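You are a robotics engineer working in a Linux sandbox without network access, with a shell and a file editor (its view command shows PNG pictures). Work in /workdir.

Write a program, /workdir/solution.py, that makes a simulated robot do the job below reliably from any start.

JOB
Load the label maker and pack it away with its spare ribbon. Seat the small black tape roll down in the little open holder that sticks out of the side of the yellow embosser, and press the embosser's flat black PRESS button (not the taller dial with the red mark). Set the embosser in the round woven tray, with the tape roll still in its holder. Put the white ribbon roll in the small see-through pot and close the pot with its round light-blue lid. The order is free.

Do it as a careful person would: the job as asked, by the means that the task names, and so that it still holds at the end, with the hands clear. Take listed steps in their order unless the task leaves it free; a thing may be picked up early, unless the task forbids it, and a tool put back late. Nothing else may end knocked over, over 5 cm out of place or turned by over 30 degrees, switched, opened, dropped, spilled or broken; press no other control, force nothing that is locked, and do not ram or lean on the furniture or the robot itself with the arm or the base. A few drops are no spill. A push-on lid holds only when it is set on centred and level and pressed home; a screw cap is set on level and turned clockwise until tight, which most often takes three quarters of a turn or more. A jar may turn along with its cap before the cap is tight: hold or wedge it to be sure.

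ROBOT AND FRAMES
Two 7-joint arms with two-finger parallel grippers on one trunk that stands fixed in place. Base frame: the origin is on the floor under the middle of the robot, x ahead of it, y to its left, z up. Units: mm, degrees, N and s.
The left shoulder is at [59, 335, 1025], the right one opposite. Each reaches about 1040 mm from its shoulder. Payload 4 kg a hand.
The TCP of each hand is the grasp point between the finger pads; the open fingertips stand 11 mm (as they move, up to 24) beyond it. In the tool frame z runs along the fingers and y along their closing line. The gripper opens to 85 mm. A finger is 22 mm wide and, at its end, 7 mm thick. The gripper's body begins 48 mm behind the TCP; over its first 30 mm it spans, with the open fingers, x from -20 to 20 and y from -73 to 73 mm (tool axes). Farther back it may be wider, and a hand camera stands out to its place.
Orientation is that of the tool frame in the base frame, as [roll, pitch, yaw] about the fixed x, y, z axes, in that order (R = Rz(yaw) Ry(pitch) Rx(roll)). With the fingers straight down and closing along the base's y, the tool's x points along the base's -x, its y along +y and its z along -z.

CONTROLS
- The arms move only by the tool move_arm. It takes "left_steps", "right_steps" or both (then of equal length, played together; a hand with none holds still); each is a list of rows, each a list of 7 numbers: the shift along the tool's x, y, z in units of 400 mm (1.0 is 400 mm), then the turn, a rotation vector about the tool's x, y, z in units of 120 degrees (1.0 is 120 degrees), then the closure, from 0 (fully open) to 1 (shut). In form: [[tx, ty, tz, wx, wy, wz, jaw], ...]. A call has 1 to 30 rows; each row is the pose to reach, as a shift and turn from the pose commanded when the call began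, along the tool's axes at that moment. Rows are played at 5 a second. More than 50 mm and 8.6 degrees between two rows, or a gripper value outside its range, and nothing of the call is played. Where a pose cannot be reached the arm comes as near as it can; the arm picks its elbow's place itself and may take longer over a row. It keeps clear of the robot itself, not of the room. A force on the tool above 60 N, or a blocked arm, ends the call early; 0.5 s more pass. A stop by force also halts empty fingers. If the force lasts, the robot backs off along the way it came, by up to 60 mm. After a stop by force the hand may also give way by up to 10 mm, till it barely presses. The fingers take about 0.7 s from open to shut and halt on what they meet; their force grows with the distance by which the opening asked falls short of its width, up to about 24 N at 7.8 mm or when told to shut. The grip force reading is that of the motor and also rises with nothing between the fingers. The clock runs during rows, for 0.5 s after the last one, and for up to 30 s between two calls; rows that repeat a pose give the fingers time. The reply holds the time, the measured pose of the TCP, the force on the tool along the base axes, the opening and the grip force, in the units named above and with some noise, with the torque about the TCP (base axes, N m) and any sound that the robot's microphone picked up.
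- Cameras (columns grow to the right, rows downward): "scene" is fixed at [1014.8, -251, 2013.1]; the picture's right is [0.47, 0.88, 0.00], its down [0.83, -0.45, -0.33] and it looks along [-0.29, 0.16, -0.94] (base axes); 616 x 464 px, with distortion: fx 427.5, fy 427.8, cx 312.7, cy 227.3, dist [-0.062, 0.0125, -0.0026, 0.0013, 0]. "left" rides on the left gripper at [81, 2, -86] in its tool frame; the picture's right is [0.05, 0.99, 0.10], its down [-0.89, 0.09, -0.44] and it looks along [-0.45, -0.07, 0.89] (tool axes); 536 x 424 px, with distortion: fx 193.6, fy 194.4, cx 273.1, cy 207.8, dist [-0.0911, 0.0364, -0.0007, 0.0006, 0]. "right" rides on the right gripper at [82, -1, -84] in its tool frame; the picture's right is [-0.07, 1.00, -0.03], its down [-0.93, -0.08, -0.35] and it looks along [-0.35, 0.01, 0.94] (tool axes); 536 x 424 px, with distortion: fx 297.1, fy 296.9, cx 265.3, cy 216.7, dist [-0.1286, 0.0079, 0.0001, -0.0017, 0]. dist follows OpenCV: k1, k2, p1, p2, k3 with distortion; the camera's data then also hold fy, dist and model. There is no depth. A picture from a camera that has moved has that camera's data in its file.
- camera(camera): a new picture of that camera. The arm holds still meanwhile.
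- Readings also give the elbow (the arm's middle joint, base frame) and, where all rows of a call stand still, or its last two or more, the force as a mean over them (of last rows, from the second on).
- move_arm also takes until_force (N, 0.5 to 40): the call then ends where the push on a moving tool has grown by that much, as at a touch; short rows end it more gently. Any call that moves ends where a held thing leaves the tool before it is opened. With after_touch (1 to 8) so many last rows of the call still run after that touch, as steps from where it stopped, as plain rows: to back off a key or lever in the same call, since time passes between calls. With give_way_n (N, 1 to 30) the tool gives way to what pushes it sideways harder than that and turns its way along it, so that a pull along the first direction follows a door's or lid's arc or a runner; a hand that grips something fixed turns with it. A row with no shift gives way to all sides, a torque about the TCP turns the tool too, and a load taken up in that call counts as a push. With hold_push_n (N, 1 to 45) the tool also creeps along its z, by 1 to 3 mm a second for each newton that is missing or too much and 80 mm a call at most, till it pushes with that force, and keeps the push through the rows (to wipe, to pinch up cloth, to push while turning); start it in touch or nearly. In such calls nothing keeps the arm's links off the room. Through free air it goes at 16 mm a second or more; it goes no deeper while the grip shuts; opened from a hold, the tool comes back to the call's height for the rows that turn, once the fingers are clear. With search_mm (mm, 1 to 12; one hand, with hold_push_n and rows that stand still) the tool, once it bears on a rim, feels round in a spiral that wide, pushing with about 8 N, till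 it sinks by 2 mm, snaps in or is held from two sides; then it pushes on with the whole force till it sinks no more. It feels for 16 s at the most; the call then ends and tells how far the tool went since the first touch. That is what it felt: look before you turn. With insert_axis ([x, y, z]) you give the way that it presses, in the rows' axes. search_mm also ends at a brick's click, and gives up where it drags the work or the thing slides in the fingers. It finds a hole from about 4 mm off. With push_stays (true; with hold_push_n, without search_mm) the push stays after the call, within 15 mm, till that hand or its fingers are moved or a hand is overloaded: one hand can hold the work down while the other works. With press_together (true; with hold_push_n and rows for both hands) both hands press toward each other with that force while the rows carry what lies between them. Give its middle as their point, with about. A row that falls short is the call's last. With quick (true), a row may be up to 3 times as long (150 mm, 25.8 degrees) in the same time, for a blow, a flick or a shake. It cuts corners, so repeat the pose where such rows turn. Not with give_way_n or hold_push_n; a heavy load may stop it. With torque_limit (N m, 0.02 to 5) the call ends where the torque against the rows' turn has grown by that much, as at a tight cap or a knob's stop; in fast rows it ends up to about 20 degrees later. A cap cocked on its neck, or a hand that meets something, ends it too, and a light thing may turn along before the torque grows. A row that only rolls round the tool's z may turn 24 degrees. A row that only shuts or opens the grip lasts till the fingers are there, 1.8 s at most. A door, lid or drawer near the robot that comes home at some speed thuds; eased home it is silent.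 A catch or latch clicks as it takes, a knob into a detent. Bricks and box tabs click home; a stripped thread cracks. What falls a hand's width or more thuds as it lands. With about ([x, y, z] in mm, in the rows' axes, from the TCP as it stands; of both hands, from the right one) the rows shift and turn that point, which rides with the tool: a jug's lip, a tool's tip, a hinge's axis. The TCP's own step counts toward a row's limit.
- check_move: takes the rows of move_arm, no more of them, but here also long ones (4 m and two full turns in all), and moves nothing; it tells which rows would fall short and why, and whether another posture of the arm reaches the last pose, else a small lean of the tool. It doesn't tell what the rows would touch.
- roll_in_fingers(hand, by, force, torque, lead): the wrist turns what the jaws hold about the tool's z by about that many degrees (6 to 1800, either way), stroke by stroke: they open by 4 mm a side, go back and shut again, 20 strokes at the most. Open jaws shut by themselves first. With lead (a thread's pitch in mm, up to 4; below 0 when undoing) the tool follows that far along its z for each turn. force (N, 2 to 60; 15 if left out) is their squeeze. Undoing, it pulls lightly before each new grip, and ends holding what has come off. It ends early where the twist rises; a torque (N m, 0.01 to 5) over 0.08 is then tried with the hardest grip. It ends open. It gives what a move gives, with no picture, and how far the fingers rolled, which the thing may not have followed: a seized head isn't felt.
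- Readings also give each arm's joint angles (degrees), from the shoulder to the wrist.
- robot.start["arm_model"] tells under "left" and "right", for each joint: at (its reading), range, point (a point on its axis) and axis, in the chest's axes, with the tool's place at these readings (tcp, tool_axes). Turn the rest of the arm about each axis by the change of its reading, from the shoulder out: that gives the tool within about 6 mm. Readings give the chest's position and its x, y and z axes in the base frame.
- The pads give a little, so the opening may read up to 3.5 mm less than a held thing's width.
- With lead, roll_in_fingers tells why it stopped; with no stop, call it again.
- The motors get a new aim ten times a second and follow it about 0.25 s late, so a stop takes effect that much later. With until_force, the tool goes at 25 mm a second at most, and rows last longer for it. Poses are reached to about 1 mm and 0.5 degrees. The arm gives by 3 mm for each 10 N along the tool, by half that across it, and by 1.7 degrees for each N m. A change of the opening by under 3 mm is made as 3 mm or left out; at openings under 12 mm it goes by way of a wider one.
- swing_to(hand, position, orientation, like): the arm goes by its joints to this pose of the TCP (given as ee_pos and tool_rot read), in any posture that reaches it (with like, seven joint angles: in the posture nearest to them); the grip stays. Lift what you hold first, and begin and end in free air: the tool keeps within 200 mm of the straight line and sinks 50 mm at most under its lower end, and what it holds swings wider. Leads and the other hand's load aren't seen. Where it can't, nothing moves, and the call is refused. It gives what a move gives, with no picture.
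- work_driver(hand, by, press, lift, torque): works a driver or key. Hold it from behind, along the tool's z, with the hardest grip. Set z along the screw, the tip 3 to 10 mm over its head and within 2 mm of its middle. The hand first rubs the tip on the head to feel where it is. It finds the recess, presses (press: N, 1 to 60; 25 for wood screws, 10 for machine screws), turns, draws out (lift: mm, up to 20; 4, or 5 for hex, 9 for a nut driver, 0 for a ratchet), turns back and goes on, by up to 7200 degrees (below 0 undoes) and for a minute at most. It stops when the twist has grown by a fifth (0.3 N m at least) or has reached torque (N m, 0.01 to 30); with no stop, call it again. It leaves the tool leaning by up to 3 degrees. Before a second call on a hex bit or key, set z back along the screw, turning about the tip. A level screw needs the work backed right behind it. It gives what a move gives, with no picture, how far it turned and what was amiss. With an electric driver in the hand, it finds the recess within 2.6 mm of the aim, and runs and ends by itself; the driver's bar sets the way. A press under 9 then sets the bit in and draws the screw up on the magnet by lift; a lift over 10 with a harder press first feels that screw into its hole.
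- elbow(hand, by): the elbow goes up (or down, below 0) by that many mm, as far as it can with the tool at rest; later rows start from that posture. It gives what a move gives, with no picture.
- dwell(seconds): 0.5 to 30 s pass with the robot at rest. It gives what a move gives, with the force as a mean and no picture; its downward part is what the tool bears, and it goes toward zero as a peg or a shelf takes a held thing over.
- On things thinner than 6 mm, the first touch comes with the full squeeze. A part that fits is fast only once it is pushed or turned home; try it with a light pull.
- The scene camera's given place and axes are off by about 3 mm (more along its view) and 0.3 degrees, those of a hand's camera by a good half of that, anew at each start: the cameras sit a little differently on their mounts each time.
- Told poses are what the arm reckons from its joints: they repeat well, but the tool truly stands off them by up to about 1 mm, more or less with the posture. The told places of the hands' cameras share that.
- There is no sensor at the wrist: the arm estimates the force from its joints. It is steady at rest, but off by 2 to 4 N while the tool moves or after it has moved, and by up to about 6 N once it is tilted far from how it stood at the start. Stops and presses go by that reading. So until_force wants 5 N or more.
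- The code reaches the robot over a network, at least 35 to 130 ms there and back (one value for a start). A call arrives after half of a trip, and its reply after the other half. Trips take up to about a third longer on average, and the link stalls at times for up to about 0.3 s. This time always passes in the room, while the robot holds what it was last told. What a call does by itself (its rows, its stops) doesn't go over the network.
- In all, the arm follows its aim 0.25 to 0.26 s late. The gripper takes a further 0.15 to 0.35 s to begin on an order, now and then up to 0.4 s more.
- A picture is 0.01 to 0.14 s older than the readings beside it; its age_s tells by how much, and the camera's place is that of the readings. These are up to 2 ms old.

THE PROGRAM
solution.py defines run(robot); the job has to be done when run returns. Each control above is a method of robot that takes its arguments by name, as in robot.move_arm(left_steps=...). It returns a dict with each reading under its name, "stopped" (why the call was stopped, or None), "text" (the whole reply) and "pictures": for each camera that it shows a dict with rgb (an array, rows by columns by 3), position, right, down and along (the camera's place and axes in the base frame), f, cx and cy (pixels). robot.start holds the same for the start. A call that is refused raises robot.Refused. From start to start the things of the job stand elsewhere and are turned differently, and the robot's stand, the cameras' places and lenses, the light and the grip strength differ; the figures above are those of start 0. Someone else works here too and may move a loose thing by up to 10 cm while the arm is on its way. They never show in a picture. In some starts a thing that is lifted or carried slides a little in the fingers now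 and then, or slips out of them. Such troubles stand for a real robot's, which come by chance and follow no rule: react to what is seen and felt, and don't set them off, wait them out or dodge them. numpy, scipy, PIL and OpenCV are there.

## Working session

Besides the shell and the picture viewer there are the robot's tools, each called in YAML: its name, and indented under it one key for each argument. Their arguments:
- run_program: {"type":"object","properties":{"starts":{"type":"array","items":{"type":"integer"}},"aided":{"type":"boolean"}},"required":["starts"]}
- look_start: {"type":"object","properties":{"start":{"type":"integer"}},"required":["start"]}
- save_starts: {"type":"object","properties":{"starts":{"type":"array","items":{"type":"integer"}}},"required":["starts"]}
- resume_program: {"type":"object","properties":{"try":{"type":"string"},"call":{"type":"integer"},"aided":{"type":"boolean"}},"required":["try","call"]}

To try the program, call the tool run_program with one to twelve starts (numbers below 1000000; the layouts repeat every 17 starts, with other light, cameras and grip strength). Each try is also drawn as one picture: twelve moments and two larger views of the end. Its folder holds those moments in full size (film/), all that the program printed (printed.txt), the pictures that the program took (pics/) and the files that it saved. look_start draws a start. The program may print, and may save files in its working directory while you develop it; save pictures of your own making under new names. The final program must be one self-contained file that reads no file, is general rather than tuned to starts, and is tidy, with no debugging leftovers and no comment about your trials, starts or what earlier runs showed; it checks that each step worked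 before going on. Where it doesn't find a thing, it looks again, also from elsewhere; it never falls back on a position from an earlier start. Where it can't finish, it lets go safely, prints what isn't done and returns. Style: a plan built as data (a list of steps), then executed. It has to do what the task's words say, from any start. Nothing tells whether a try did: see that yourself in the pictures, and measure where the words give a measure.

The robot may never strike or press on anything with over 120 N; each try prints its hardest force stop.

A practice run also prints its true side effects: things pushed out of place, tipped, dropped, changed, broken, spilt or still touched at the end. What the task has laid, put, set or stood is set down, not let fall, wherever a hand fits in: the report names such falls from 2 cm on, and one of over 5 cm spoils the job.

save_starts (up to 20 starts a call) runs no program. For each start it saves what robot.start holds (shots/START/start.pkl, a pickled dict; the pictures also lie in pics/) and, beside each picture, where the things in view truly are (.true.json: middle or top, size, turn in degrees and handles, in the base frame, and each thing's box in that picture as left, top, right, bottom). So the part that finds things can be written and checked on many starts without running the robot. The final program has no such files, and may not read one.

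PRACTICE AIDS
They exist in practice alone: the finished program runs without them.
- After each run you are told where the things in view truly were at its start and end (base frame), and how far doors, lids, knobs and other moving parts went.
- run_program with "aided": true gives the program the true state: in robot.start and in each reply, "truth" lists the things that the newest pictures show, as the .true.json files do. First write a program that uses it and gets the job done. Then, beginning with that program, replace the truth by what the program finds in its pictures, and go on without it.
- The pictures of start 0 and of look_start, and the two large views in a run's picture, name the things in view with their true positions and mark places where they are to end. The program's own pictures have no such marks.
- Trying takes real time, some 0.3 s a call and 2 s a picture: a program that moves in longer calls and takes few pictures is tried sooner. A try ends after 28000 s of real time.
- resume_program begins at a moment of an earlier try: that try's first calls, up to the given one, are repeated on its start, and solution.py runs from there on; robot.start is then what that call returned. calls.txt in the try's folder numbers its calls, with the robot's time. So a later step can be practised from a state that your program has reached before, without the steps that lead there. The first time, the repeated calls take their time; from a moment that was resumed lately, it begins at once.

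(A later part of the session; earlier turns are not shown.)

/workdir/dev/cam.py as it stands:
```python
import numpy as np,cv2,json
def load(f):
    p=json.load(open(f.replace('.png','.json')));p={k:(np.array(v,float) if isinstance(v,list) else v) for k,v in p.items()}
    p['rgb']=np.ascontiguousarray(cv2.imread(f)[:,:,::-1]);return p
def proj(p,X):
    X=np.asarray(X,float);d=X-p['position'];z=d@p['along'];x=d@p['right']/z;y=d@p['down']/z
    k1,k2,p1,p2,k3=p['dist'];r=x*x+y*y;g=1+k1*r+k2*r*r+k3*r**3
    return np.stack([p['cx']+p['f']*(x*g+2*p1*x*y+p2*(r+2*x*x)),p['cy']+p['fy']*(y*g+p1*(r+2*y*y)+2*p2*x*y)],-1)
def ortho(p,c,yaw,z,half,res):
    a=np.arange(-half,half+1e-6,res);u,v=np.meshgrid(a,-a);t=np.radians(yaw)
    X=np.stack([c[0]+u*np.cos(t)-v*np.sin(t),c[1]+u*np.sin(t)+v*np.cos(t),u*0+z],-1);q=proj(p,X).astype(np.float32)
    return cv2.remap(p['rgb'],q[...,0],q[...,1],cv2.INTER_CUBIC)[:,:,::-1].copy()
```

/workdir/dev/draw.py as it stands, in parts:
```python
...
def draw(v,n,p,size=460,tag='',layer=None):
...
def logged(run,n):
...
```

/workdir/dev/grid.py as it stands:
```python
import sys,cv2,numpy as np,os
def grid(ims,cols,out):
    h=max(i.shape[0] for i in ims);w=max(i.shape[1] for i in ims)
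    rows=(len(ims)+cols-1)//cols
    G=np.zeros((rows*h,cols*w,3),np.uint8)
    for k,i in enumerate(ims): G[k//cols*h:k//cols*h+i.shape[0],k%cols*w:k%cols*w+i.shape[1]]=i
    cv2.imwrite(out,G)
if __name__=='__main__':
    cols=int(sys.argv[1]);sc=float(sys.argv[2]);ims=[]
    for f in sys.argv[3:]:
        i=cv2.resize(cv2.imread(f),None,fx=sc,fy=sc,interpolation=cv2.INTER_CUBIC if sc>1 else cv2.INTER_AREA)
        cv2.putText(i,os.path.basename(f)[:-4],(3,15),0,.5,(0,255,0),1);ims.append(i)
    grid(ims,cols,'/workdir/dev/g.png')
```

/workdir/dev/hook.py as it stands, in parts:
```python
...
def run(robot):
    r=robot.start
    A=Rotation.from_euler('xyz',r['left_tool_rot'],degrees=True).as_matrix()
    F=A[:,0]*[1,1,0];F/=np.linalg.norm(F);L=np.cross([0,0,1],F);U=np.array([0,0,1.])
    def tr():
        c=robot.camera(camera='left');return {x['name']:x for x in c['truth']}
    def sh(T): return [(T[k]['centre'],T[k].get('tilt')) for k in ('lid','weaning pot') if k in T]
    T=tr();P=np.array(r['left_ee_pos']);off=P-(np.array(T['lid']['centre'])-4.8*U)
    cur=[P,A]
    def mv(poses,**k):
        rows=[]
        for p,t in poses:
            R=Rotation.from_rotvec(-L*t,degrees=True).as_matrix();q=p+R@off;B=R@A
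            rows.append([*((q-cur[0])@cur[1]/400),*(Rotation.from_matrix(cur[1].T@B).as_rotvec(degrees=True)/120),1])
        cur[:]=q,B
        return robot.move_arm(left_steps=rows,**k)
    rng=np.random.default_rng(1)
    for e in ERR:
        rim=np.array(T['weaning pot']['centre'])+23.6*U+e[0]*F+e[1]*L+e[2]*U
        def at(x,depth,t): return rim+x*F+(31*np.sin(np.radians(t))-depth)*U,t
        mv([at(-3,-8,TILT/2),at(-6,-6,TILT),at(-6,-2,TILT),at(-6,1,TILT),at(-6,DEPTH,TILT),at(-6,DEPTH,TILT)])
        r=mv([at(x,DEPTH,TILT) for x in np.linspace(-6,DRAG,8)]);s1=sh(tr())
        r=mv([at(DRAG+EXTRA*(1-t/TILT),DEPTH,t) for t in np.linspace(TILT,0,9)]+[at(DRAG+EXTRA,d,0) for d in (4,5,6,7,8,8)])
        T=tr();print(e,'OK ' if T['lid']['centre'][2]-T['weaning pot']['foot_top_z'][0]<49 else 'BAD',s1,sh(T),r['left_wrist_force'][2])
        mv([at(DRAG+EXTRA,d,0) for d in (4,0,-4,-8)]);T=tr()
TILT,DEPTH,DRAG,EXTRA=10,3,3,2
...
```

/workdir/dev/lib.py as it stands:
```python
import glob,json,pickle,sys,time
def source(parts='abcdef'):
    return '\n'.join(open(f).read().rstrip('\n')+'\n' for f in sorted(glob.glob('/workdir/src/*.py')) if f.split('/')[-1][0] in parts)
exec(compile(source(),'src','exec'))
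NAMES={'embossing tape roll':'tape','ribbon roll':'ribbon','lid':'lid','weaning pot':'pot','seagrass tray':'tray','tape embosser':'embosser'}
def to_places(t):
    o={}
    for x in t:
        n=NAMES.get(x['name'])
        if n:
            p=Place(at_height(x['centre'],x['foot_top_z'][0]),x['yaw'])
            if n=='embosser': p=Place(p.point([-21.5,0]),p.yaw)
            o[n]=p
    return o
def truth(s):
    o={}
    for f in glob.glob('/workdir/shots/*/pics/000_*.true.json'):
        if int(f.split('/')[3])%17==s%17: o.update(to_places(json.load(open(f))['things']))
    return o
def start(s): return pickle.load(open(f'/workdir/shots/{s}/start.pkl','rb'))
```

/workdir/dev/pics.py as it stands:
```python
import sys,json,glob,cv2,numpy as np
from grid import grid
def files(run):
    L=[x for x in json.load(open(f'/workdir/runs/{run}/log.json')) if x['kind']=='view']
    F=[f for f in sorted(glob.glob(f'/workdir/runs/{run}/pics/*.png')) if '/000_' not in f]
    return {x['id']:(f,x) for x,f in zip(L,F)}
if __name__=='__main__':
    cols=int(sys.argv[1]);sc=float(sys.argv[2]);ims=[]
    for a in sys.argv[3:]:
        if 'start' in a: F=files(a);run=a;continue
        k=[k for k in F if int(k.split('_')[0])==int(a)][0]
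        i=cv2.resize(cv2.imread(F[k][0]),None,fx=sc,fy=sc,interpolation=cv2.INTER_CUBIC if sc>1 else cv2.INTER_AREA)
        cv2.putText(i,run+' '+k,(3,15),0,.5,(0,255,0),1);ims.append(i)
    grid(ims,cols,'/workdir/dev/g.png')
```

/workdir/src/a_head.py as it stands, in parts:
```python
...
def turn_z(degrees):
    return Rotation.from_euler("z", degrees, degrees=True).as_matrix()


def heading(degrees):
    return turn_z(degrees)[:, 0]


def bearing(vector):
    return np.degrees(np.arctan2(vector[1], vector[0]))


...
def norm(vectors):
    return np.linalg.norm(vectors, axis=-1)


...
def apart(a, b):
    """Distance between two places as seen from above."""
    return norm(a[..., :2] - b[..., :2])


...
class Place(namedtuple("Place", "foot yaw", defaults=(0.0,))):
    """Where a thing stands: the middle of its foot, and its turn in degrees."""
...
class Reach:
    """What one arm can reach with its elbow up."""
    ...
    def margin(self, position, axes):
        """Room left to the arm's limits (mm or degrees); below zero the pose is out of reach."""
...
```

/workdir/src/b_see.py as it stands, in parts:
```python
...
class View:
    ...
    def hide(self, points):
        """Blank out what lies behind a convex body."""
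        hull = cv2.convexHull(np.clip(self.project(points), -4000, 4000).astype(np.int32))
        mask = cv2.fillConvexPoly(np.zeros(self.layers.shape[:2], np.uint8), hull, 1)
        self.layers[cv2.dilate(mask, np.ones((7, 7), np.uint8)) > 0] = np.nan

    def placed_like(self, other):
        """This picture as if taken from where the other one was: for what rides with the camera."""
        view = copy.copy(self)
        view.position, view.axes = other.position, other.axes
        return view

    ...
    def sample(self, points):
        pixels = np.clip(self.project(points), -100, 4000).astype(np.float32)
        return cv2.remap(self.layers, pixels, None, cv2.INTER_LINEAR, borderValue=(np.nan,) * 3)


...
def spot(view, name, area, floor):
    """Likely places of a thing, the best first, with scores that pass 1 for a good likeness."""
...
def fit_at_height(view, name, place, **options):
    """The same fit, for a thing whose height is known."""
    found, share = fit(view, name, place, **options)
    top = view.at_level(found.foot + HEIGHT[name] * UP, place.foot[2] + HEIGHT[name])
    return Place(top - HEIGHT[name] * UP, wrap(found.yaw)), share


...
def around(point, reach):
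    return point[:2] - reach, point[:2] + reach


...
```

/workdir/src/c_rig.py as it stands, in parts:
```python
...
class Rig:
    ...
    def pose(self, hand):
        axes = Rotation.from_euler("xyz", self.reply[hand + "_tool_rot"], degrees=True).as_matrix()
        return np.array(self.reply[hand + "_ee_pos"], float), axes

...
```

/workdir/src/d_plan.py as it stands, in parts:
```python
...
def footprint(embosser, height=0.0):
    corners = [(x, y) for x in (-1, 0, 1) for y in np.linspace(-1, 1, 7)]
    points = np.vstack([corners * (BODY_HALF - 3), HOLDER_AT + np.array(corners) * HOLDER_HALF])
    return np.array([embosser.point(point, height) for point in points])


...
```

resume_program:
  try: "013_start7"
  call: 97
  aided: true

```text
start 7: the program ran to its end; ended at 286 s after 85 calls; force stops 0; side effects: weaning pot was pushed out of place; weaning pot/cap is still touched; picture: runs/016_start7/film.png
truly, at the start (base frame, mm): embossing tape roll middle [662.0, 65.0, 907.0], turned -22.0 degrees; tape embosser tape bay top [760.0, 48.0, 910.0], turned 100.0 degrees; tape embosser press button middle [747.0, -21.0, 949.0], slid to -0.0 (shut 0.0, open 3.0); tape embosser middle [787.0, 8.0, 923.0], turned 100.0 degrees; seagrass tray middle [733.0, -245.0, 925.0], turned 97.0 degrees; ribbon roll middle [623.0, 18.0, 911.0], turned -118.0 degrees; weaning pot middle [642.0, 199.0, 924.0], turned -85.0 degrees; lid middle [605.0, 332.0, 905.0], turned -88.0 degrees; tape embosser size wheel middle [825.0, -7.0, 957.0], turned to 0.0 degrees (shut 0.0, open 180.0)
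truly, at the end (base frame, mm): embossing tape roll middle [678.0, -195.0, 923.0], turned -104.0 degrees; tape embosser tape bay top [678.0, -193.0, 916.0], turned 109.0 degrees; tape embosser press button middle [676.0, -263.0, 955.0], slid to -0.0 (shut 0.0, open 3.0); tape embosser middle [712.0, -228.0, 929.0], turned 109.0 degrees; seagrass tray middle [733.0, -244.0, 925.0], turned 97.0 degrees; weaning pot middle [700.0, 194.0, 924.0], turned -75.0 degrees; lid middle [700.0, 193.0, 961.0], turned -97.0 degrees; worn sock middle [853.0, 266.0, 904.0], its own corners [[805.0, 342.0, 904.0], [829.0, 184.0, 904.0], [897.0, 190.0, 904.0], [873.0, 349.0, 904.0]], 100% lying open; stain brush middle [697.0, 424.0, 918.0], turned -45.0 degrees; wooden laundry paddle middle [924.0, 289.0, 905.0], turned -82.0 degrees; worn sock middle [834.0, 455.0, 904.0], its own corners [[792.0, 535.0, 904.0], [803.0, 375.0, 904.0], [872.0, 375.0, 904.0], [861.0, 536.0, 904.0]], 100% lying open; flour scoop middle [1021.0, 96.0, 921.0], turned 2.0 degrees; tape embosser size wheel middle [752.0, -237.0, 963.0], turned to 0.0 degrees (shut 0.0, open 180.0); stained shirt middle [653.0, 619.0, 913.0], turned -80.0 degrees
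truly, parts that move: tape embosser press button slides from 0 (shut) to 3 (open) mm: -0 at the start, -0 to -0 on the way, -0 at the end; tape embosser size wheel turns from 0 (shut) to 180 (open) degrees: 0 at the start, 0 to 0 on the way, 0 at the end; sorting island colours bin turns from 0 (shut) to 38 (open) degrees: -0 at the start, -0 to -0 on the way, -0 at the end
(0, 0, 0) OK  [([644.0, 199.0, 955.0], 10), ([644.0, 199.0, 924.0], 0)] [([647.0, 199.0, 948.0], 0), ([647.0, 199.0, 924.0], 0)] 5.0
(0, 2, 0) OK  [([648.0, 201.0, 955.0], 10), ([649.0, 200.0, 924.0], 0)] [([651.0, 200.0, 948.0], 0), ([651.0, 200.0, 924.0], 0)] 6.0
(0, -2, 0) OK  [([652.0, 199.0, 955.0], 10), ([653.0, 199.0, 924.0], 0)] [([656.0, 198.0, 948.0], 0), ([655.0, 198.0, 924.0], 0)] 5.9
(2, 1, 0) OK  [([659.0, 199.0, 955.0], 10), ([659.0, 199.0, 924.0], 0)] [([662.0, 198.0, 948.0], 0), ([662.0, 198.0, 924.0], 0)] 4.4
(-2, -1, 0) OK  [([661.0, 198.0, 956.0], 10), ([662.0, 198.0, 924.0], 0)] [([665.0, 197.0, 948.0], 0), ([665.0, 197.0, 924.0], 0)] 5.3
(0, 1, 1) OK  [([668.0, 199.0, 957.0], 10), ([668.0, 198.0, 924.0], 0)] [([670.0, 198.0, 948.0], 0), ([670.0, 198.0, 924.0], 0)] 4.0
(0, -1, -1) OK  [([672.0, 198.0, 955.0], 10), ([672.0, 197.0, 924.0], 0)] [([675.0, 197.0, 948.0], 0), ([675.0, 196.0, 924.0], 0)] 6.3
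(1, 3, 0) OK  [([678.0, 199.0, 956.0], 10), ([679.0, 197.0, 924.0], 0)] [([682.0, 198.0, 948.0], 0), ([682.0, 198.0, 924.0], 0)] 5.6
(0, 0, -2) OK  [([684.0, 198.0, 954.0], 10), ([684.0, 198.0, 924.0], 0)] [([688.0, 198.0, 948.0], 0), ([687.0, 198.0, 924.0], 0)] 7.3
(0, 1.5, 1.5) BAD [([690.0, 199.0, 957.0], 10), ([690.0, 197.0, 924.0], 0)] [([693.0, 199.0, 952.0], 0), ([691.0, 197.0, 924.0], 0)] 6.9
(-1, -3, -1) OK  [([691.0, 195.0, 955.0], 10), ([693.0, 196.0, 924.0], 0)] [([695.0, 194.0, 948.0], 0), ([695.0, 194.0, 924.0], 0)] 7.0
(0, 0, 0) OK  [([698.0, 194.0, 955.0], 10), ([698.0, 194.0, 924.0], 0)] [([701.0, 193.0, 948.0], 0), ([700.0, 194.0, 924.0], 0)] 5.0
```

```bash
cd /workdir; sed -i 's/^TILT,DEPTH.*/TILT,DEPTH,DRAG,EXTRA=12,4.5,3,1.5/; s/^ERR=.*/ERR=[(0,3,2),(0,-3,2),(0,3,-2),(0,-3,-2),(-3,2,0),(3,-2,0),(0,4,0),(0,-4,0),(0,1,-4),(-3,-1,2),(3,2,-2),(0,0,3),(0,5.5,0),(4.5,0,0),(-4.5,0,0)]/; s/for d in (4,5,6,7,8,8)/for d in (5,6,7,8,8)/; s/mv(\[at(DRAG+EXTRA,d,0) for d in (4,0,-4,-8)\])/mv([at(DRAG+EXTRA,3,0)]+[at(-e[0]-1,d,0) for d in (3,3,0,-4,-8)])/' dev/hook.py; cp dev/hook.py solution.py
```

```text
(no output)
```

resume_program:
  try: "013_start7"
  call: 97
  aided: true

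```text
start 7: the program ran to its end; ended at 317 s after 106 calls; force stops 0; side effects: weaning pot/cap is still touched; picture: runs/017_start7/film.png
truly, at the start (base frame, mm): embossing tape roll middle [662.0, 65.0, 907.0], turned -22.0 degrees; tape embosser tape bay top [760.0, 48.0, 910.0], turned 100.0 degrees; tape embosser press button middle [747.0, -21.0, 949.0], slid to -0.0 (shut 0.0, open 3.0); tape embosser middle [787.0, 8.0, 923.0], turned 100.0 degrees; seagrass tray middle [733.0, -245.0, 925.0], turned 97.0 degrees; ribbon roll middle [623.0, 18.0, 911.0], turned -118.0 degrees; weaning pot middle [642.0, 199.0, 924.0], turned -85.0 degrees; lid middle [605.0, 332.0, 905.0], turned -88.0 degrees; tape embosser size wheel middle [825.0, -7.0, 957.0], turned to 0.0 degrees (shut 0.0, open 180.0)
truly, at the end (base frame, mm): embossing tape roll middle [678.0, -195.0, 923.0], turned -104.0 degrees; tape embosser tape bay top [678.0, -193.0, 916.0], turned 109.0 degrees; tape embosser press button middle [676.0, -263.0, 955.0], slid to -0.0 (shut 0.0, open 3.0); tape embosser middle [712.0, -228.0, 929.0], turned 109.0 degrees; seagrass tray middle [733.0, -244.0, 925.0], turned 97.0 degrees; ribbon roll middle [662.0, 210.0, 915.0], turned -107.0 degrees; weaning pot middle [657.0, 213.0, 924.0], turned -71.0 degrees; lid middle [656.0, 214.0, 961.0], turned -91.0 degrees; worn sock middle [853.0, 266.0, 904.0], its own corners [[805.0, 342.0, 904.0], [829.0, 184.0, 904.0], [897.0, 190.0, 904.0], [873.0, 349.0, 904.0]], 100% lying open; stain brush middle [697.0, 424.0, 918.0], turned -45.0 degrees; wooden laundry paddle middle [924.0, 289.0, 905.0], turned -82.0 degrees; worn sock middle [834.0, 455.0, 904.0], its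 own corners [[792.0, 535.0, 904.0], [803.0, 375.0, 904.0], [872.0, 375.0, 904.0], [861.0, 536.0, 904.0]], 100% lying open; flour scoop middle [1021.0, 96.0, 921.0], turned 2.0 degrees; tape embosser size wheel middle [752.0, -237.0, 963.0], turned to 0.0 degrees (shut 0.0, open 180.0); stained shirt middle [653.0, 619.0, 913.0], turned -80.0 degrees
truly, parts that move: tape embosser press button slides from 0 (shut) to 3 (open) mm: -0 at the start, -0 to -0 on the way, -0 at the end; tape embosser size wheel turns from 0 (shut) to 180 (open) degrees: 0 at the start, 0 to 0 on the way, 0 at the end; sorting island colours bin turns from 0 (shut) to 38 (open) degrees: -0 at the start, -0 to -0 on the way, -0 at the end
(0, 3, 2) BAD [([644.0, 203.0, 957.0], 12), ([646.0, 200.0, 924.0], 0)] [([647.0, 202.0, 952.0], 0), ([647.0, 200.0, 924.0], 0)] 8.1
(0, -3, 2) OK  [([648.0, 198.0, 957.0], 12), ([650.0, 199.0, 924.0], 0)] [([651.0, 198.0, 948.0], 0), ([650.0, 198.0, 924.0], 0)] 5.3
(0, 3, -2) BAD [([648.0, 202.0, 954.0], 12), ([652.0, 199.0, 924.0], 0)] [([652.0, 202.0, 952.0], 1), ([655.0, 201.0, 924.0], 0)] 11.3
(0, -3, -2) OK  [([650.0, 200.0, 953.0], 12), ([651.0, 201.0, 924.0], 0)] [([653.0, 200.0, 948.0], 0), ([652.0, 200.0, 924.0], 0)] 8.3
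(-3, 2, 0) BAD [([646.0, 204.0, 955.0], 12), ([648.0, 202.0, 924.0], 0)] [([649.0, 201.0, 951.0], 1), ([649.0, 202.0, 925.0], 3)] 10.2
(3, -2, 0) OK  [([652.0, 202.0, 955.0], 12), ([653.0, 201.0, 924.0], 0)] [([655.0, 201.0, 948.0], 0), ([655.0, 201.0, 924.0], 0)] 5.1
(0, 4, 0) BAD [([649.0, 207.0, 954.0], 12), ([651.0, 205.0, 924.0], 0)] [([652.0, 208.0, 952.0], 1), ([653.0, 208.0, 925.0], 3)] 10.3
(0, -4, 0) BAD [([647.0, 206.0, 955.0], 12), ([650.0, 207.0, 924.0], 0)] [([651.0, 205.0, 952.0], 1), ([652.0, 206.0, 925.0], 1)] 11.6
(0, 1, -4) BAD [([648.0, 208.0, 952.0], 12), ([654.0, 206.0, 924.0], 0)] [([652.0, 207.0, 952.0], 1), ([656.0, 206.0, 924.0], 0)] 14.7
(-3, -1, 2) OK  [([649.0, 207.0, 957.0], 12), ([650.0, 207.0, 924.0], 0)] [([651.0, 207.0, 948.0], 0), ([652.0, 207.0, 924.0], 0)] 3.8
(3, 2, -2) OK  [([656.0, 209.0, 953.0], 12), ([656.0, 208.0, 924.0], 0)] [([659.0, 208.0, 948.0], 0), ([659.0, 208.0, 924.0], 0)] 8.1
(0, 0, 3) OK  [([652.0, 210.0, 958.0], 12), ([653.0, 210.0, 924.0], 0)] [([654.0, 210.0, 949.0], 1), ([655.0, 210.0, 924.0], 0)] 0.3
(0, 5.5, 0) BAD [([658.0, 215.0, 956.0], 12), ([662.0, 210.0, 924.0], 0)] [([661.0, 215.0, 952.0], 1), ([664.0, 210.0, 924.0], 0)] 9.8
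(4.5, 0, 0) OK  [([664.0, 212.0, 955.0], 12), ([664.0, 211.0, 924.0], 0)] [([667.0, 211.0, 948.0], 0), ([667.0, 211.0, 924.0], 0)] 4.8
(-4.5, 0, 0) BAD [([655.0, 214.0, 955.0], 12), ([657.0, 213.0, 924.0], 0)] [([658.0, 213.0, 952.0], 1), ([658.0, 213.0, 925.0], 2)] 9.3
```

```bash
cd /workdir; sed -i 's/^TILT,DEPTH.*/TILT,DEPTH,DRAG,EXTRA=9,2.8,4,5/; s/^ERR=.*/ERR=[(x,y,z) for z in (0,1.3,-1.3) for x,y in ((-2,2),(-2,-2),(2,2),(2,-2),(0,3),(0,-3))]/' dev/hook.py; cp dev/hook.py solution.py
```

```text
(no output)
```

resume_program:
  try: "013_start7"
  call: 97
  aided: true

```text
start 7: the program ran to its end; ended at 346 s after 127 calls; force stops 0; side effects: weaning pot/cap is still touched; picture: runs/018_start7/film.png
truly, at the start (base frame, mm): embossing tape roll middle [662.0, 65.0, 907.0], turned -22.0 degrees; tape embosser tape bay top [760.0, 48.0, 910.0], turned 100.0 degrees; tape embosser press button middle [747.0, -21.0, 949.0], slid to -0.0 (shut 0.0, open 3.0); tape embosser middle [787.0, 8.0, 923.0], turned 100.0 degrees; seagrass tray middle [733.0, -245.0, 925.0], turned 97.0 degrees; ribbon roll middle [623.0, 18.0, 911.0], turned -118.0 degrees; weaning pot middle [642.0, 199.0, 924.0], turned -85.0 degrees; lid middle [605.0, 332.0, 905.0], turned -88.0 degrees; tape embosser size wheel middle [825.0, -7.0, 957.0], turned to 0.0 degrees (shut 0.0, open 180.0)
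truly, at the end (base frame, mm): embossing tape roll middle [678.0, -195.0, 923.0], turned -104.0 degrees; tape embosser tape bay top [678.0, -193.0, 916.0], turned 109.0 degrees; tape embosser press button middle [676.0, -263.0, 955.0], slid to -0.0 (shut 0.0, open 3.0); tape embosser middle [712.0, -228.0, 929.0], turned 109.0 degrees; seagrass tray middle [733.0, -244.0, 925.0], turned 97.0 degrees; weaning pot middle [627.0, 215.0, 924.0], turned -69.0 degrees; lid middle [627.0, 215.0, 961.0], turned -91.0 degrees; stain brush middle [697.0, 424.0, 918.0], turned -45.0 degrees; worn sock middle [853.0, 266.0, 904.0], its own corners [[805.0, 342.0, 904.0], [829.0, 184.0, 904.0], [897.0, 190.0, 904.0], [873.0, 349.0, 904.0]], 100% lying open; wooden laundry paddle middle [924.0, 289.0, 905.0], turned -82.0 degrees; worn sock middle [834.0, 455.0, 904.0], its own corners [[792.0, 535.0, 904.0], [803.0, 375.0, 904.0], [872.0, 375.0, 904.0], [861.0, 536.0, 904.0]], 100% lying open; tape embosser size wheel middle [752.0, -237.0, 963.0], turned to 0.0 degrees (shut 0.0, open 180.0); flour scoop middle [1021.0, 96.0, 921.0], turned 2.0 degrees; stained shirt middle [653.0, 619.0, 913.0], turned -80.0 degrees
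truly, parts that move: tape embosser press button slides from 0 (shut) to 3 (open) mm: -0 at the start, -0 to -0 on the way, -0 at the end; tape embosser size wheel turns from 0 (shut) to 180 (open) degrees: 0 at the start, 0 to 0 on the way, 0 at the end; sorting island colours bin turns from 0 (shut) to 38 (open) degrees: -0 at the start, -0 to -0 on the way, -0 at the end
(-2, 2, 0) OK  [([643.0, 201.0, 955.0], 9), ([644.0, 200.0, 924.0], 0)] [([649.0, 200.0, 948.0], 0), ([649.0, 200.0, 924.0], 0)] 5.9
(-2, -2, 0) OK  [([643.0, 201.0, 954.0], 9), ([643.0, 201.0, 924.0], 0)] [([648.0, 200.0, 948.0], 0), ([648.0, 200.0, 924.0], 0)] 4.5
(2, 2, 0) OK  [([647.0, 202.0, 955.0], 9), ([647.0, 202.0, 924.0], 0)] [([652.0, 201.0, 948.0], 0), ([652.0, 201.0, 924.0], 0)] 5.6
(2, -2, 0) OK  [([644.0, 201.0, 954.0], 9), ([644.0, 202.0, 924.0], 0)] [([651.0, 200.0, 948.0], 0), ([650.0, 200.0, 924.0], 0)] 6.3
(0, 3, 0) OK  [([641.0, 206.0, 955.0], 9), ([642.0, 204.0, 924.0], 0)] [([647.0, 204.0, 948.0], 0), ([647.0, 205.0, 924.0], 0)] 6.7
(0, -3, 0) OK  [([639.0, 204.0, 955.0], 9), ([640.0, 205.0, 924.0], 0)] [([646.0, 203.0, 948.0], 0), ([645.0, 203.0, 924.0], 0)] 5.3
(-2, 2, 1.3) BAD [([636.0, 208.0, 957.0], 9), ([636.0, 205.0, 924.0], 0)] [([642.0, 206.0, 952.0], 0), ([641.0, 205.0, 924.0], 0)] 10.4
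(-2, -2, 1.3) OK  [([635.0, 207.0, 956.0], 9), ([636.0, 208.0, 924.0], 0)] [([642.0, 206.0, 948.0], 0), ([641.0, 206.0, 924.0], 0)] 5.3
(2, 2, 1.3) OK  [([641.0, 209.0, 956.0], 9), ([641.0, 209.0, 924.0], 0)] [([646.0, 208.0, 948.0], 0), ([646.0, 208.0, 924.0], 0)] 2.8
(2, -2, 1.3) BAD [([641.0, 208.0, 956.0], 9), ([641.0, 208.0, 924.0], 0)] [([647.0, 206.0, 952.0], 0), ([644.0, 207.0, 924.0], 0)] 8.3
(0, 3, 1.3) BAD [([639.0, 212.0, 957.0], 9), ([639.0, 209.0, 924.0], 0)] [([645.0, 210.0, 952.0], 0), ([643.0, 209.0, 924.0], 0)] 9.4
(0, -3, 1.3) OK  [([635.0, 208.0, 956.0], 9), ([636.0, 209.0, 924.0], 0)] [([641.0, 207.0, 948.0], 0), ([641.0, 207.0, 924.0], 0)] 4.7
(-2, 2, -1.3) OK  [([634.0, 211.0, 953.0], 9), ([634.0, 210.0, 924.0], 0)] [([640.0, 210.0, 948.0], 0), ([640.0, 210.0, 924.0], 0)] 6.9
(-2, -2, -1.3) OK  [([633.0, 210.0, 954.0], 9), ([633.0, 210.0, 924.0], 0)] [([639.0, 208.0, 948.0], 0), ([639.0, 208.0, 924.0], 0)] 4.6
(2, 2, -1.3) OK  [([635.0, 212.0, 955.0], 9), ([635.0, 210.0, 924.0], 0)] [([642.0, 210.0, 948.0], 0), ([642.0, 210.0, 924.0], 0)] 5.5
(2, -2, -1.3) OK  [([635.0, 211.0, 954.0], 9), ([635.0, 211.0, 924.0], 0)] [([641.0, 209.0, 948.0], 0), ([641.0, 209.0, 924.0], 0)] 6.0
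(0, 3, -1.3) BAD [([631.0, 215.0, 955.0], 9), ([633.0, 212.0, 924.0], 0)] [([638.0, 212.0, 952.0], 1), ([638.0, 212.0, 925.0], 2)] 13.9
(0, -3, -1.3) BAD [([630.0, 214.0, 955.0], 9), ([631.0, 215.0, 924.0], 0)] [([637.0, 214.0, 952.0], 1), ([636.0, 214.0, 925.0], 3)] 12.0
```

```bash
cd /workdir/dev; cat > t8.py <<'E'
from draw import *
import sys
np.set_printoptions(suppress=True,precision=1)
def drift(then,now,name,foot):
    R=RADIUS[name];g=0.5;n=int((R+12)/g)
    xs=np.arange(-n,n+1)*g
    P=np.dstack([*np.meshgrid(xs,xs,indexing='ij'),np.full((len(xs),)*2,HEIGHT[name])])
    def detail(v):
        l=v.sample(foot+P)[...,LIGHT]
        return np.nan_to_num(np.dstack(np.gradient(ndimage.gaussian_filter(l,1.,truncate=2)))).astype(np.float32)
    a,b=detail(then),detail(now.placed_like(then))
    m=(norm(P[...,:2])<R-3)[24:-24,24:-24];a=a[24:-24,24:-24]
    s=np.percentile(norm(a)[m],85);a=a/(norm(a)+s)[...,None]*m[...,None];b=b/(norm(b)+s)[...,None]
    c=cv2.matchTemplate(b.astype(np.float32),a.astype(np.float32),cv2.TM_CCORR_NORMED,mask=m.astype(np.uint8))
    i=np.unravel_index(np.nanargmax(c),c.shape)
    return np.array([(i[0]-24)*g,(i[1]-24)*g,0]),c[i]
for run in sorted(glob.glob('/workdir/runs/01[23]_*')):
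    run=run.split('/')[-1]
    for x in json.load(open(f'/workdir/runs/{run}/log.json')):
        if x['kind']!='held': continue
        a,_=logged(run,int(x['then'][:3]));b,T=logged(run,int(x['id'][:3]));n=x['name'];p=Place(np.array(x['foot']))
        M=turn_z(bearing(a.pose[1][:,0]))
        s0,_=fit_at_height(a,n,p);s1,sh=fit_at_height(b.placed_like(a),n,s0)
        d,c=drift(a,b,n,s0.foot)
        print(run,x['id'],n,'fit',(s1.foot-s0.foot)@M,round(sh,2),'tm',d@M,round(float(c),2))
E
python t8.py
```

```text
012_start1 050_right tape fit [0.1 1.7 0. ] 1.0 tm [0.1 1.8 0. ] 0.89
012_start1 053_right tape fit [-0.1  1.7  0. ] 0.92 tm [0.1 1.8 0. ] 0.9
012_start1 058_right tape fit [0.1 1.7 0. ] 1.0 tm [0.1 1.8 0. ] 0.9
012_start1 061_right tape fit [-0.1  1.7  0. ] 0.96 tm [0.1 1.8 0. ] 0.9
012_start1 066_right tape fit [0.1 1.7 0. ] 1.0 tm [0.1 1.8 0. ] 0.9
012_start1 069_right tape fit [-0.1  1.7  0. ] 0.94 tm [0.1 1.8 0. ] 0.9
012_start1 092_left ribbon fit [0.1 0.3 0. ] 0.84 tm [0. 0. 0.] 0.52
012_start1 095_left ribbon fit [0.1 0.3 0. ] 0.88 tm [0. 0. 0.] 0.55
012_start1 110_left lid fit [-1.1 -0.1  0. ] 0.53 tm [0.5 0.1 0. ] 0.57
012_start1 113_left lid fit [0.2 0.1 0. ] 0.65 tm [0.5 0.1 0. ] 0.57
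012_start5 050_right tape fit [0.3 3.3 0. ] 1.0 tm [0.3 3.3 0. ] 0.86
012_start5 053_right tape fit [0.2 3.3 0. ] 0.85 tm [0.3 3.3 0. ] 0.85
012_start5 084_left ribbon fit [0.2 1.5 0. ] 0.76 tm [0.3 1.4 0. ] 0.62
012_start5 087_left ribbon fit [0.3 1.5 0. ] 0.8 tm [0.3 1.4 0. ] 0.61
012_start5 102_left lid fit [0.1 1.9 0. ] 1.0 tm [0.2 2.  0. ] 0.66
012_start5 105_left lid fit [-0.   2.1  0. ] 0.78 tm [0.2 2.  0. ] 0.66
013_start0 059_right tape fit [0.1 1.7 0. ] 0.95 tm [0.3 1.6 0. ] 0.88
013_start0 062_right tape fit [-0.   1.7  0. ] 0.74 tm [0.3 1.6 0. ] 0.88
013_start0 085_left ribbon fit [-0.4 -0.1  0. ] 0.78 tm [0. 0. 0.] 0.66
013_start0 088_left ribbon fit [-0.3 -0.   0. ] 0.88 tm [0. 0. 0.] 0.65
013_start0 103_left lid fit [1.6 0.3 0. ] 1.0 tm [1.4 0.1 0. ] 0.43
013_start0 106_left lid fit [1.6 0.3 0. ] 1.0 tm [1.4 0.1 0. ] 0.46
013_start1 050_right tape fit [0.  1.5 0. ] 1.0 tm [0.1 1.8 0. ] 0.91
013_start1 053_right tape fit [-0.1  1.5  0. ] 0.94 tm [0.1 1.8 0. ] 0.9
013_start1 076_left ribbon fit [-0.1  0.3  0. ] 0.8 tm [-0.3  0.4  0. ] 0.66
013_start1 079_left ribbon fit [-0.1  0.4  0. ] 0.8 tm [-0.3  0.4  0. ] 0.65
013_start1 094_left lid fit [-2.1 -0.4  0. ] 0.4 tm [-0.9  0.4  0. ] 0.52
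013_start1 109_left lid fit [-0.7 -1.1  0. ] 0.54 tm [ 0.3 -1.1  0. ] 0.45
013_start1 112_left lid fit [ 0.3 -0.8  0. ] 0.63 tm [ 0.3 -1.1  0. ] 0.5
013_start1 120_left lid fit [-0.7 -1.2  0. ] 0.43 tm [ 0.3 -1.1  0. ] 0.46
013_start12 152_right tape fit [ 0.4 -0.3  0. ] 0.96 tm [ 0.5 -0.5  0. ] 0.76
013_start12 155_right tape fit [ 0.3 -0.4  0. ] 0.79 tm [ 0.5 -0.5  0. ] 0.78
013_start12 178_left ribbon fit [-0.   1.2  0. ] 0.65 tm [-0.1  1.1  0. ] 0.51
013_start12 183_left ribbon fit [-0.1  1.3  0. ] 0.67 tm [-0.1  1.1  0. ] 0.51
013_start12 198_left ribbon fit [0.  0.9 0. ] 0.68 tm [0.2 1.  0. ] 0.57
013_start3 050_right tape fit [0.1 1.5 0. ] 1.0 tm [0.2 1.8 0. ] 0.92
013_start3 053_right tape fit [0.2 1.5 0. ] 0.88 tm [0.2 1.8 0. ] 0.91
013_start3 076_left ribbon fit [ 0.2 -0.5  0. ] 0.84 tm [-0.1 -1.   0. ] 0.78
013_start3 079_left ribbon fit [ 0.2 -0.5  0. ] 0.84 tm [-0.1 -0.5  0. ] 0.78
013_start3 094_left lid fit [-0.  -0.3  0. ] 0.71 tm [0.4 0.3 0. ] 0.53
013_start3 097_left lid fit [0.1 0.1 0. ] 0.71 tm [0.4 0.3 0. ] 0.5
013_start7 049_right tape fit [0.1 0.9 0. ] 0.86 tm [0.2 1.  0. ] 0.83
013_start7 052_right tape fit [0.2 0.9 0. ] 0.76 tm [0.2 1.  0. ] 0.85
013_start7 075_left ribbon fit [0.1 0.9 0. ] 0.76 tm [0.3 1.1 0. ] 0.74
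013_start7 078_left ribbon fit [0.2 0.9 0. ] 0.82 tm [0.3 1.1 0. ] 0.72
013_start7 093_left lid fit [0.6 0.9 0. ] 0.91 tm [0.1 1.1 0. ] 0.63
013_start7 096_left lid fit [-0.1  1.4  0. ] 0.89 tm [-0.   1.6  0. ] 0.63
013_start7 104_left lid fit [0.  0.8 0. ] 0.88 tm [-0.   1.6  0. ] 0.61
013_start7 107_left lid fit [-0.3  1.3  0. ] 0.83 tm [-0.   1.6  0. ] 0.62
013_start7 115_left lid fit [-0.   0.9  0. ] 0.85 tm [-0.5  1.4  0. ] 0.62
013_start7 118_left lid fit [-0.3  1.3  0. ] 0.86 tm [-0.5  1.4  0. ] 0.63
013_start8 049_right tape fit [0.1 2.5 0. ] 1.0 tm [0.3 2.2 0. ] 0.9
013_start8 052_right tape fit [-0.1  2.4  0. ] 0.96 tm [0.3 2.2 0. ] 0.92
013_start8 076_left ribbon fit [ 0.  -1.4  0. ] 0.84 tm [ 0.  -1.1  0. ] 0.72
013_start8 079_left ribbon fit [ 0.  -1.4  0. ] 0.84 tm [ 0.  -1.1  0. ] 0.71
013_start8 094_left lid fit [ 0.4 -2.5  0. ] 0.97 tm [ 0.7 -1.9  0. ] 0.64
013_start8 097_left lid fit [-0.6 -1.3  0. ] 0.65 tm [ 0.7 -1.9  0. ] 0.63
```

```bash
cd /workdir/dev; cat > t9.py <<'E'
from draw import *
np.set_printoptions(suppress=True,precision=1)
ims=[]
for run in sorted(glob.glob('/workdir/runs/01[23]_*')):
    run=run.split('/')[-1];k=0
    for x in json.load(open(f'/workdir/runs/{run}/log.json')):
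        if x['kind']!='rec' or x['name']!='tray' or 'scene' in x['id']: continue
        v,T=logged(run,int(x['id'][:3]));e=T['embosser']
        if e.foot[2]<T['tray'].foot[2]+30 or k: continue
        k=1
        v.hide(np.vstack([footprint(e),footprint(e,45)]))
        f,sh=fit_at_height(v,'tray',T['tray'])
        print(run,x['id'],f.foot-T['tray'].foot,round(sh,2),[(p.foot-T['tray'].foot,round(s,2)) for p,s in spot(v,'tray',around(f.foot,110),f.foot[2])])
        ims.append(draw(v,'tray',T['tray'],470,run))
grid(ims,4,'g.png')
E
python t9.py
```

```text
012_start1 032_right [-1.2  2.6  0. ] 0.76 [(array([-1.2, 10.6,  0. ]), 0.36), (array([-93.2,  86.6,   0. ]), 0.05)]
012_start5 032_right [-0.7  1.1  0. ] 0.74 [(array([-0.7,  1.1,  0. ]), 0.79), (array([-108.7,   81.1,    0. ]), 0.1)]
013_start0 041_right [2.5 0.8 0. ] 0.89 [(array([-5.5,  8.8,  0. ]), 0.62), (array([ 70.5, 108.8,   0. ]), 0.11)]
013_start1 032_right [-1.3  3.6  0. ] 0.74 [(array([2.7, 3.6, 0. ]), 0.38), (array([-93.3,  87.6,   0. ]), 0.06)]
013_start12 048_right [ 1.2 -0.7  0. ] 0.91 [(array([-10.8,  -0.7,   0. ]), 0.45), (array([-62.8, -12.7,   0. ]), 0.09)]
013_start3 032_right [0.7 2.4 0. ] 0.9 [(array([-3.3,  2.4,  0. ]), 0.53), (array([52.7, 78.4,  0. ]), 0.12)]
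013_start7 031_right [2.7 1.1 0. ] 0.93 [(array([-5.3,  1.1,  0. ]), 0.82), (array([ 34.7, 105.1,   0. ]), 0.12)]
013_start8 031_right [0.4 4.7 0. ] 0.89 [(array([-3.6,  0.7,  0. ]), 0.55), (array([-83.6, -15.3,   0. ]), 0.07)]
```

View /workdir/dev/g.png

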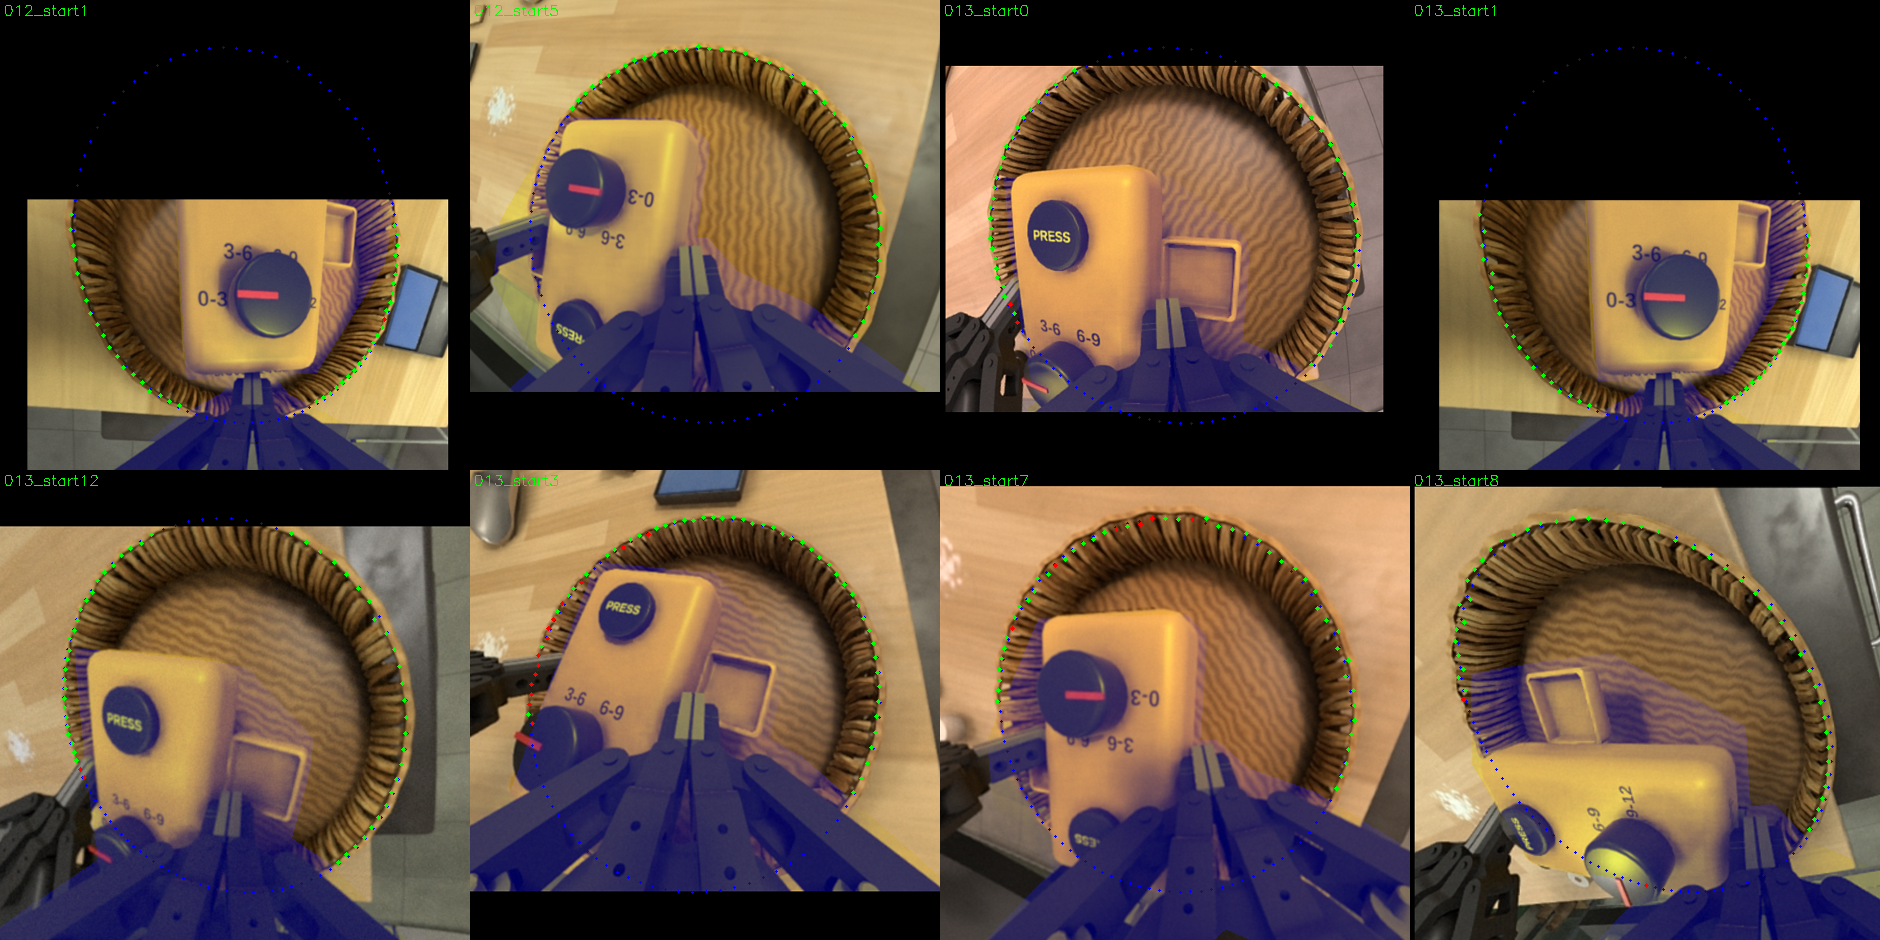

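```bash
cd /workdir/dev; cat > t10.py <<'E'
from draw import *
np.set_printoptions(suppress=True,precision=2,linewidth=200)
st=start(12)
for h in HANDS:
    m=st['arm_model'][h]
    for k in m: print(h,k,np.array(m[k]).tolist())
for n in (171,174,178,191,198):
    v,T=logged('013_start12',n);p,A=v.pose;print(n,p,bearing(A[:,0]),A[:,2],Reach(st,'left').margin(p,A))
rng=np.random.default_rng(0);out=[]
for run,n in (('012_start1',32),('013_start12',48),('013_start8',31),('013_start3',32)):
    v,T=logged(run,n);e=T['embosser'];v.hide(np.vstack([footprint(e),footprint(e,45)]))
    for d in (3,15,25,40,60,90):
        r=[]
        for a in range(0,360,30):
            p=Place(T['tray'].foot+d*heading(a));f,sh=fit_at_height(v,'tray',p,showing=.45);r.append(sh*(apart(f.foot,p.foot)<8))
        print(run,d,np.array(r))
E
python t10.py; sed -n 176,201p ../runs/013_start12/calls.txt | head -8; ls ../runs/013_start12
```

```text
left at [28.78, 7.13, -7.36, 76.4, 0.97, 96.69, 143.98]
left range [[-175.0, 175.0], [-126.0, 126.0], [-175.0, 175.0], [2.0, 145.0], [-175.0, 175.0], [-117.0, 117.0], [-175.0, 175.0]]
left point [[60.0, 330.0, -128.4], [62.6, 334.7, 0.0], [88.5, 327.7, 208.8], [107.7, 310.0, 417.6], [271.5, 183.2, 441.4], [356.5, 121.2, 453.4], [356.2, 121.5, 286.0]]
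left axis [[0.0, 0.0, -1.0], [0.4814, 0.8765, 0.0], [0.1088, -0.0597, 0.9923], [0.5889, 0.808, -0.0159], [0.804, -0.5837, 0.1136], [0.5874, 0.8093, 0.0009], [-0.0017, 0.0024, -1.0]]
left slides [False, False, False, False, False, False, False]
left tcp [355.9, 121.8, 143.9]
left tool_axes [[-1.0, -0.0008, 0.0017], [-0.0008, 1.0, 0.0024], [-0.0017, 0.0024, -1.0]]
right at [30.26, 6.43, -4.01, 68.85, 0.45, 104.68, 145.81]
right range [[-175.0, 175.0], [-126.0, 126.0], [-175.0, 175.0], [2.0, 145.0], [-175.0, 175.0], [-117.0, 117.0], [-175.0, 175.0]]
right point [[60.0, -330.0, -128.4], [62.7, -334.6, 0.0], [86.3, -328.3, 209.1], [103.1, -311.1, 418.2], [266.3, -192.8, 471.2], [351.0, -135.1, 498.1], [351.0, -134.9, 330.7]]
right axis [[0.0, 0.0, 1.0], [-0.504, 0.8637, 0.0], [-0.0968, -0.0565, -0.9937], [-0.5627, 0.8266, 0.0078], [-0.8006, -0.5426, -0.2543], [-0.5611, 0.8277, 0.0003], [-0.0006, -0.0007, 1.0]]
right slides [False, False, False, False, False, False, False]
right tcp [351.1, -134.8, 188.6]
right tool_axes [[-1.0, 0.001, -0.0006], [0.001, 1.0, 0.0007], [0.0006, 0.0007, -1.0]]
171 [ 624.   124.9 1027.1] -66.4 [ 0.14 -0.33 -0.93] 89.05357404949461
174 [657.   33.7 939.3] -66.40000000000002 [ 0.14 -0.33 -0.93] 90.89877096925905
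178 [ 708.7  148.7 1027.7] -16.2 [ 0.34 -0.1  -0.93] 92.41957340335603
191 [ 638.   129.2 1024.4] -76.0 [ 0.09 -0.35 -0.93] 78.86154462501854
198 [ 707.7  148.8 1025.5] -15.6 [ 0.35 -0.1  -0.93] 95.37800592953158
012_start1 3 [0.91 0.91 0.91 0.91 0.91 0.91 0.91 0.91 0.91 0.91 0.91 0.91]
012_start1 15 [0.   0.   0.   0.   0.   0.   0.   0.65 0.   0.   0.   0.  ]
012_start1 25 [0. 0. 0. 0. 0. 0. 0. 0. 0. 0. 0. 0.]
012_start1 40 [0. 0. 0. 0. 0. 0. 0. 0. 0. 0. 0. 0.]
012_start1 60 [0.   0.   0.   0.   0.   0.   0.07 0.   0.   0.   0.   0.  ]
012_start1 90 [0. 0. 0. 0. 0. 0. 0. 0. 0. 0. 0. 0.]
013_start12 3 [0.91 0.91 0.91 0.91 0.91 0.91 0.91 0.91 0.91 0.91 0.91 0.91]
013_start12 15 [0.   0.   0.63 0.   0.   0.59 0.   0.   0.   0.   0.   0.  ]
013_start12 25 [0.   0.   0.   0.   0.   0.   0.   0.   0.   0.   0.46 0.  ]
013_start12 40 [0. 0. 0. 0. 0. 0. 0. 0. 0. 0. 0. 0.]
013_start12 60 [0.   0.   0.   0.   0.   0.   0.   0.   0.   0.14 0.   0.  ]
013_start12 90 [0.   0.   0.   0.   0.   0.25 0.   0.   0.   0.   0.   0.  ]
013_start8 3 [0.92 0.92 0.92 0.92 0.92 0.92 0.92 0.92 0.92 0.92 0.92 0.92]
013_start8 15 [0. 0. 0. 0. 0. 0. 0. 0. 0. 0. 0. 0.]
013_start8 25 [0. 0. 0. 0. 0. 0. 0. 0. 0. 0. 0. 0.]
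013_start8 40 [0.   0.   0.   0.   0.   0.   0.   0.59 0.   0.   0.   0.  ]
013_start8 60 [0.   0.   0.   0.   0.   0.   0.   0.   0.   0.   0.28 0.  ]
013_start8 90 [0.   0.   0.   0.   0.   0.   0.   0.   0.   0.   0.14 0.  ]
013_start3 3 [0.9 0.9 0.9 0.9 0.9 0.9 0.9 0.9 0.9 0.9 0.9 0.9]
013_start3 15 [0. 0. 0. 0. 0. 0. 0. 0. 0. 0. 0. 0.]
013_start3 25 [0.   0.   0.   0.   0.   0.55 0.57 0.   0.   0.   0.   0.  ]
013_start3 40 [0.26 0.26 0.   0.   0.   0.   0.   0.   0.   0.   0.   0.15]
013_start3 60 [0.   0.   0.   0.   0.   0.   0.   0.   0.   0.24 0.2  0.  ]
013_start3 90 [0.18 0.   0.   0.   0.   0.   0.   0.   0.   0.   0.   0.  ]
176 378.5 s move_arm
177 380.9 s move_arm
178 380.9 s camera
179 382.9 s move_arm
180 387.0 s move_arm
181 387.1 s camera
182 391.0 s move_arm
183 391.0 s camera
calls.txt
film
film.png
log.json
pics
printed.txt
solution.py
```

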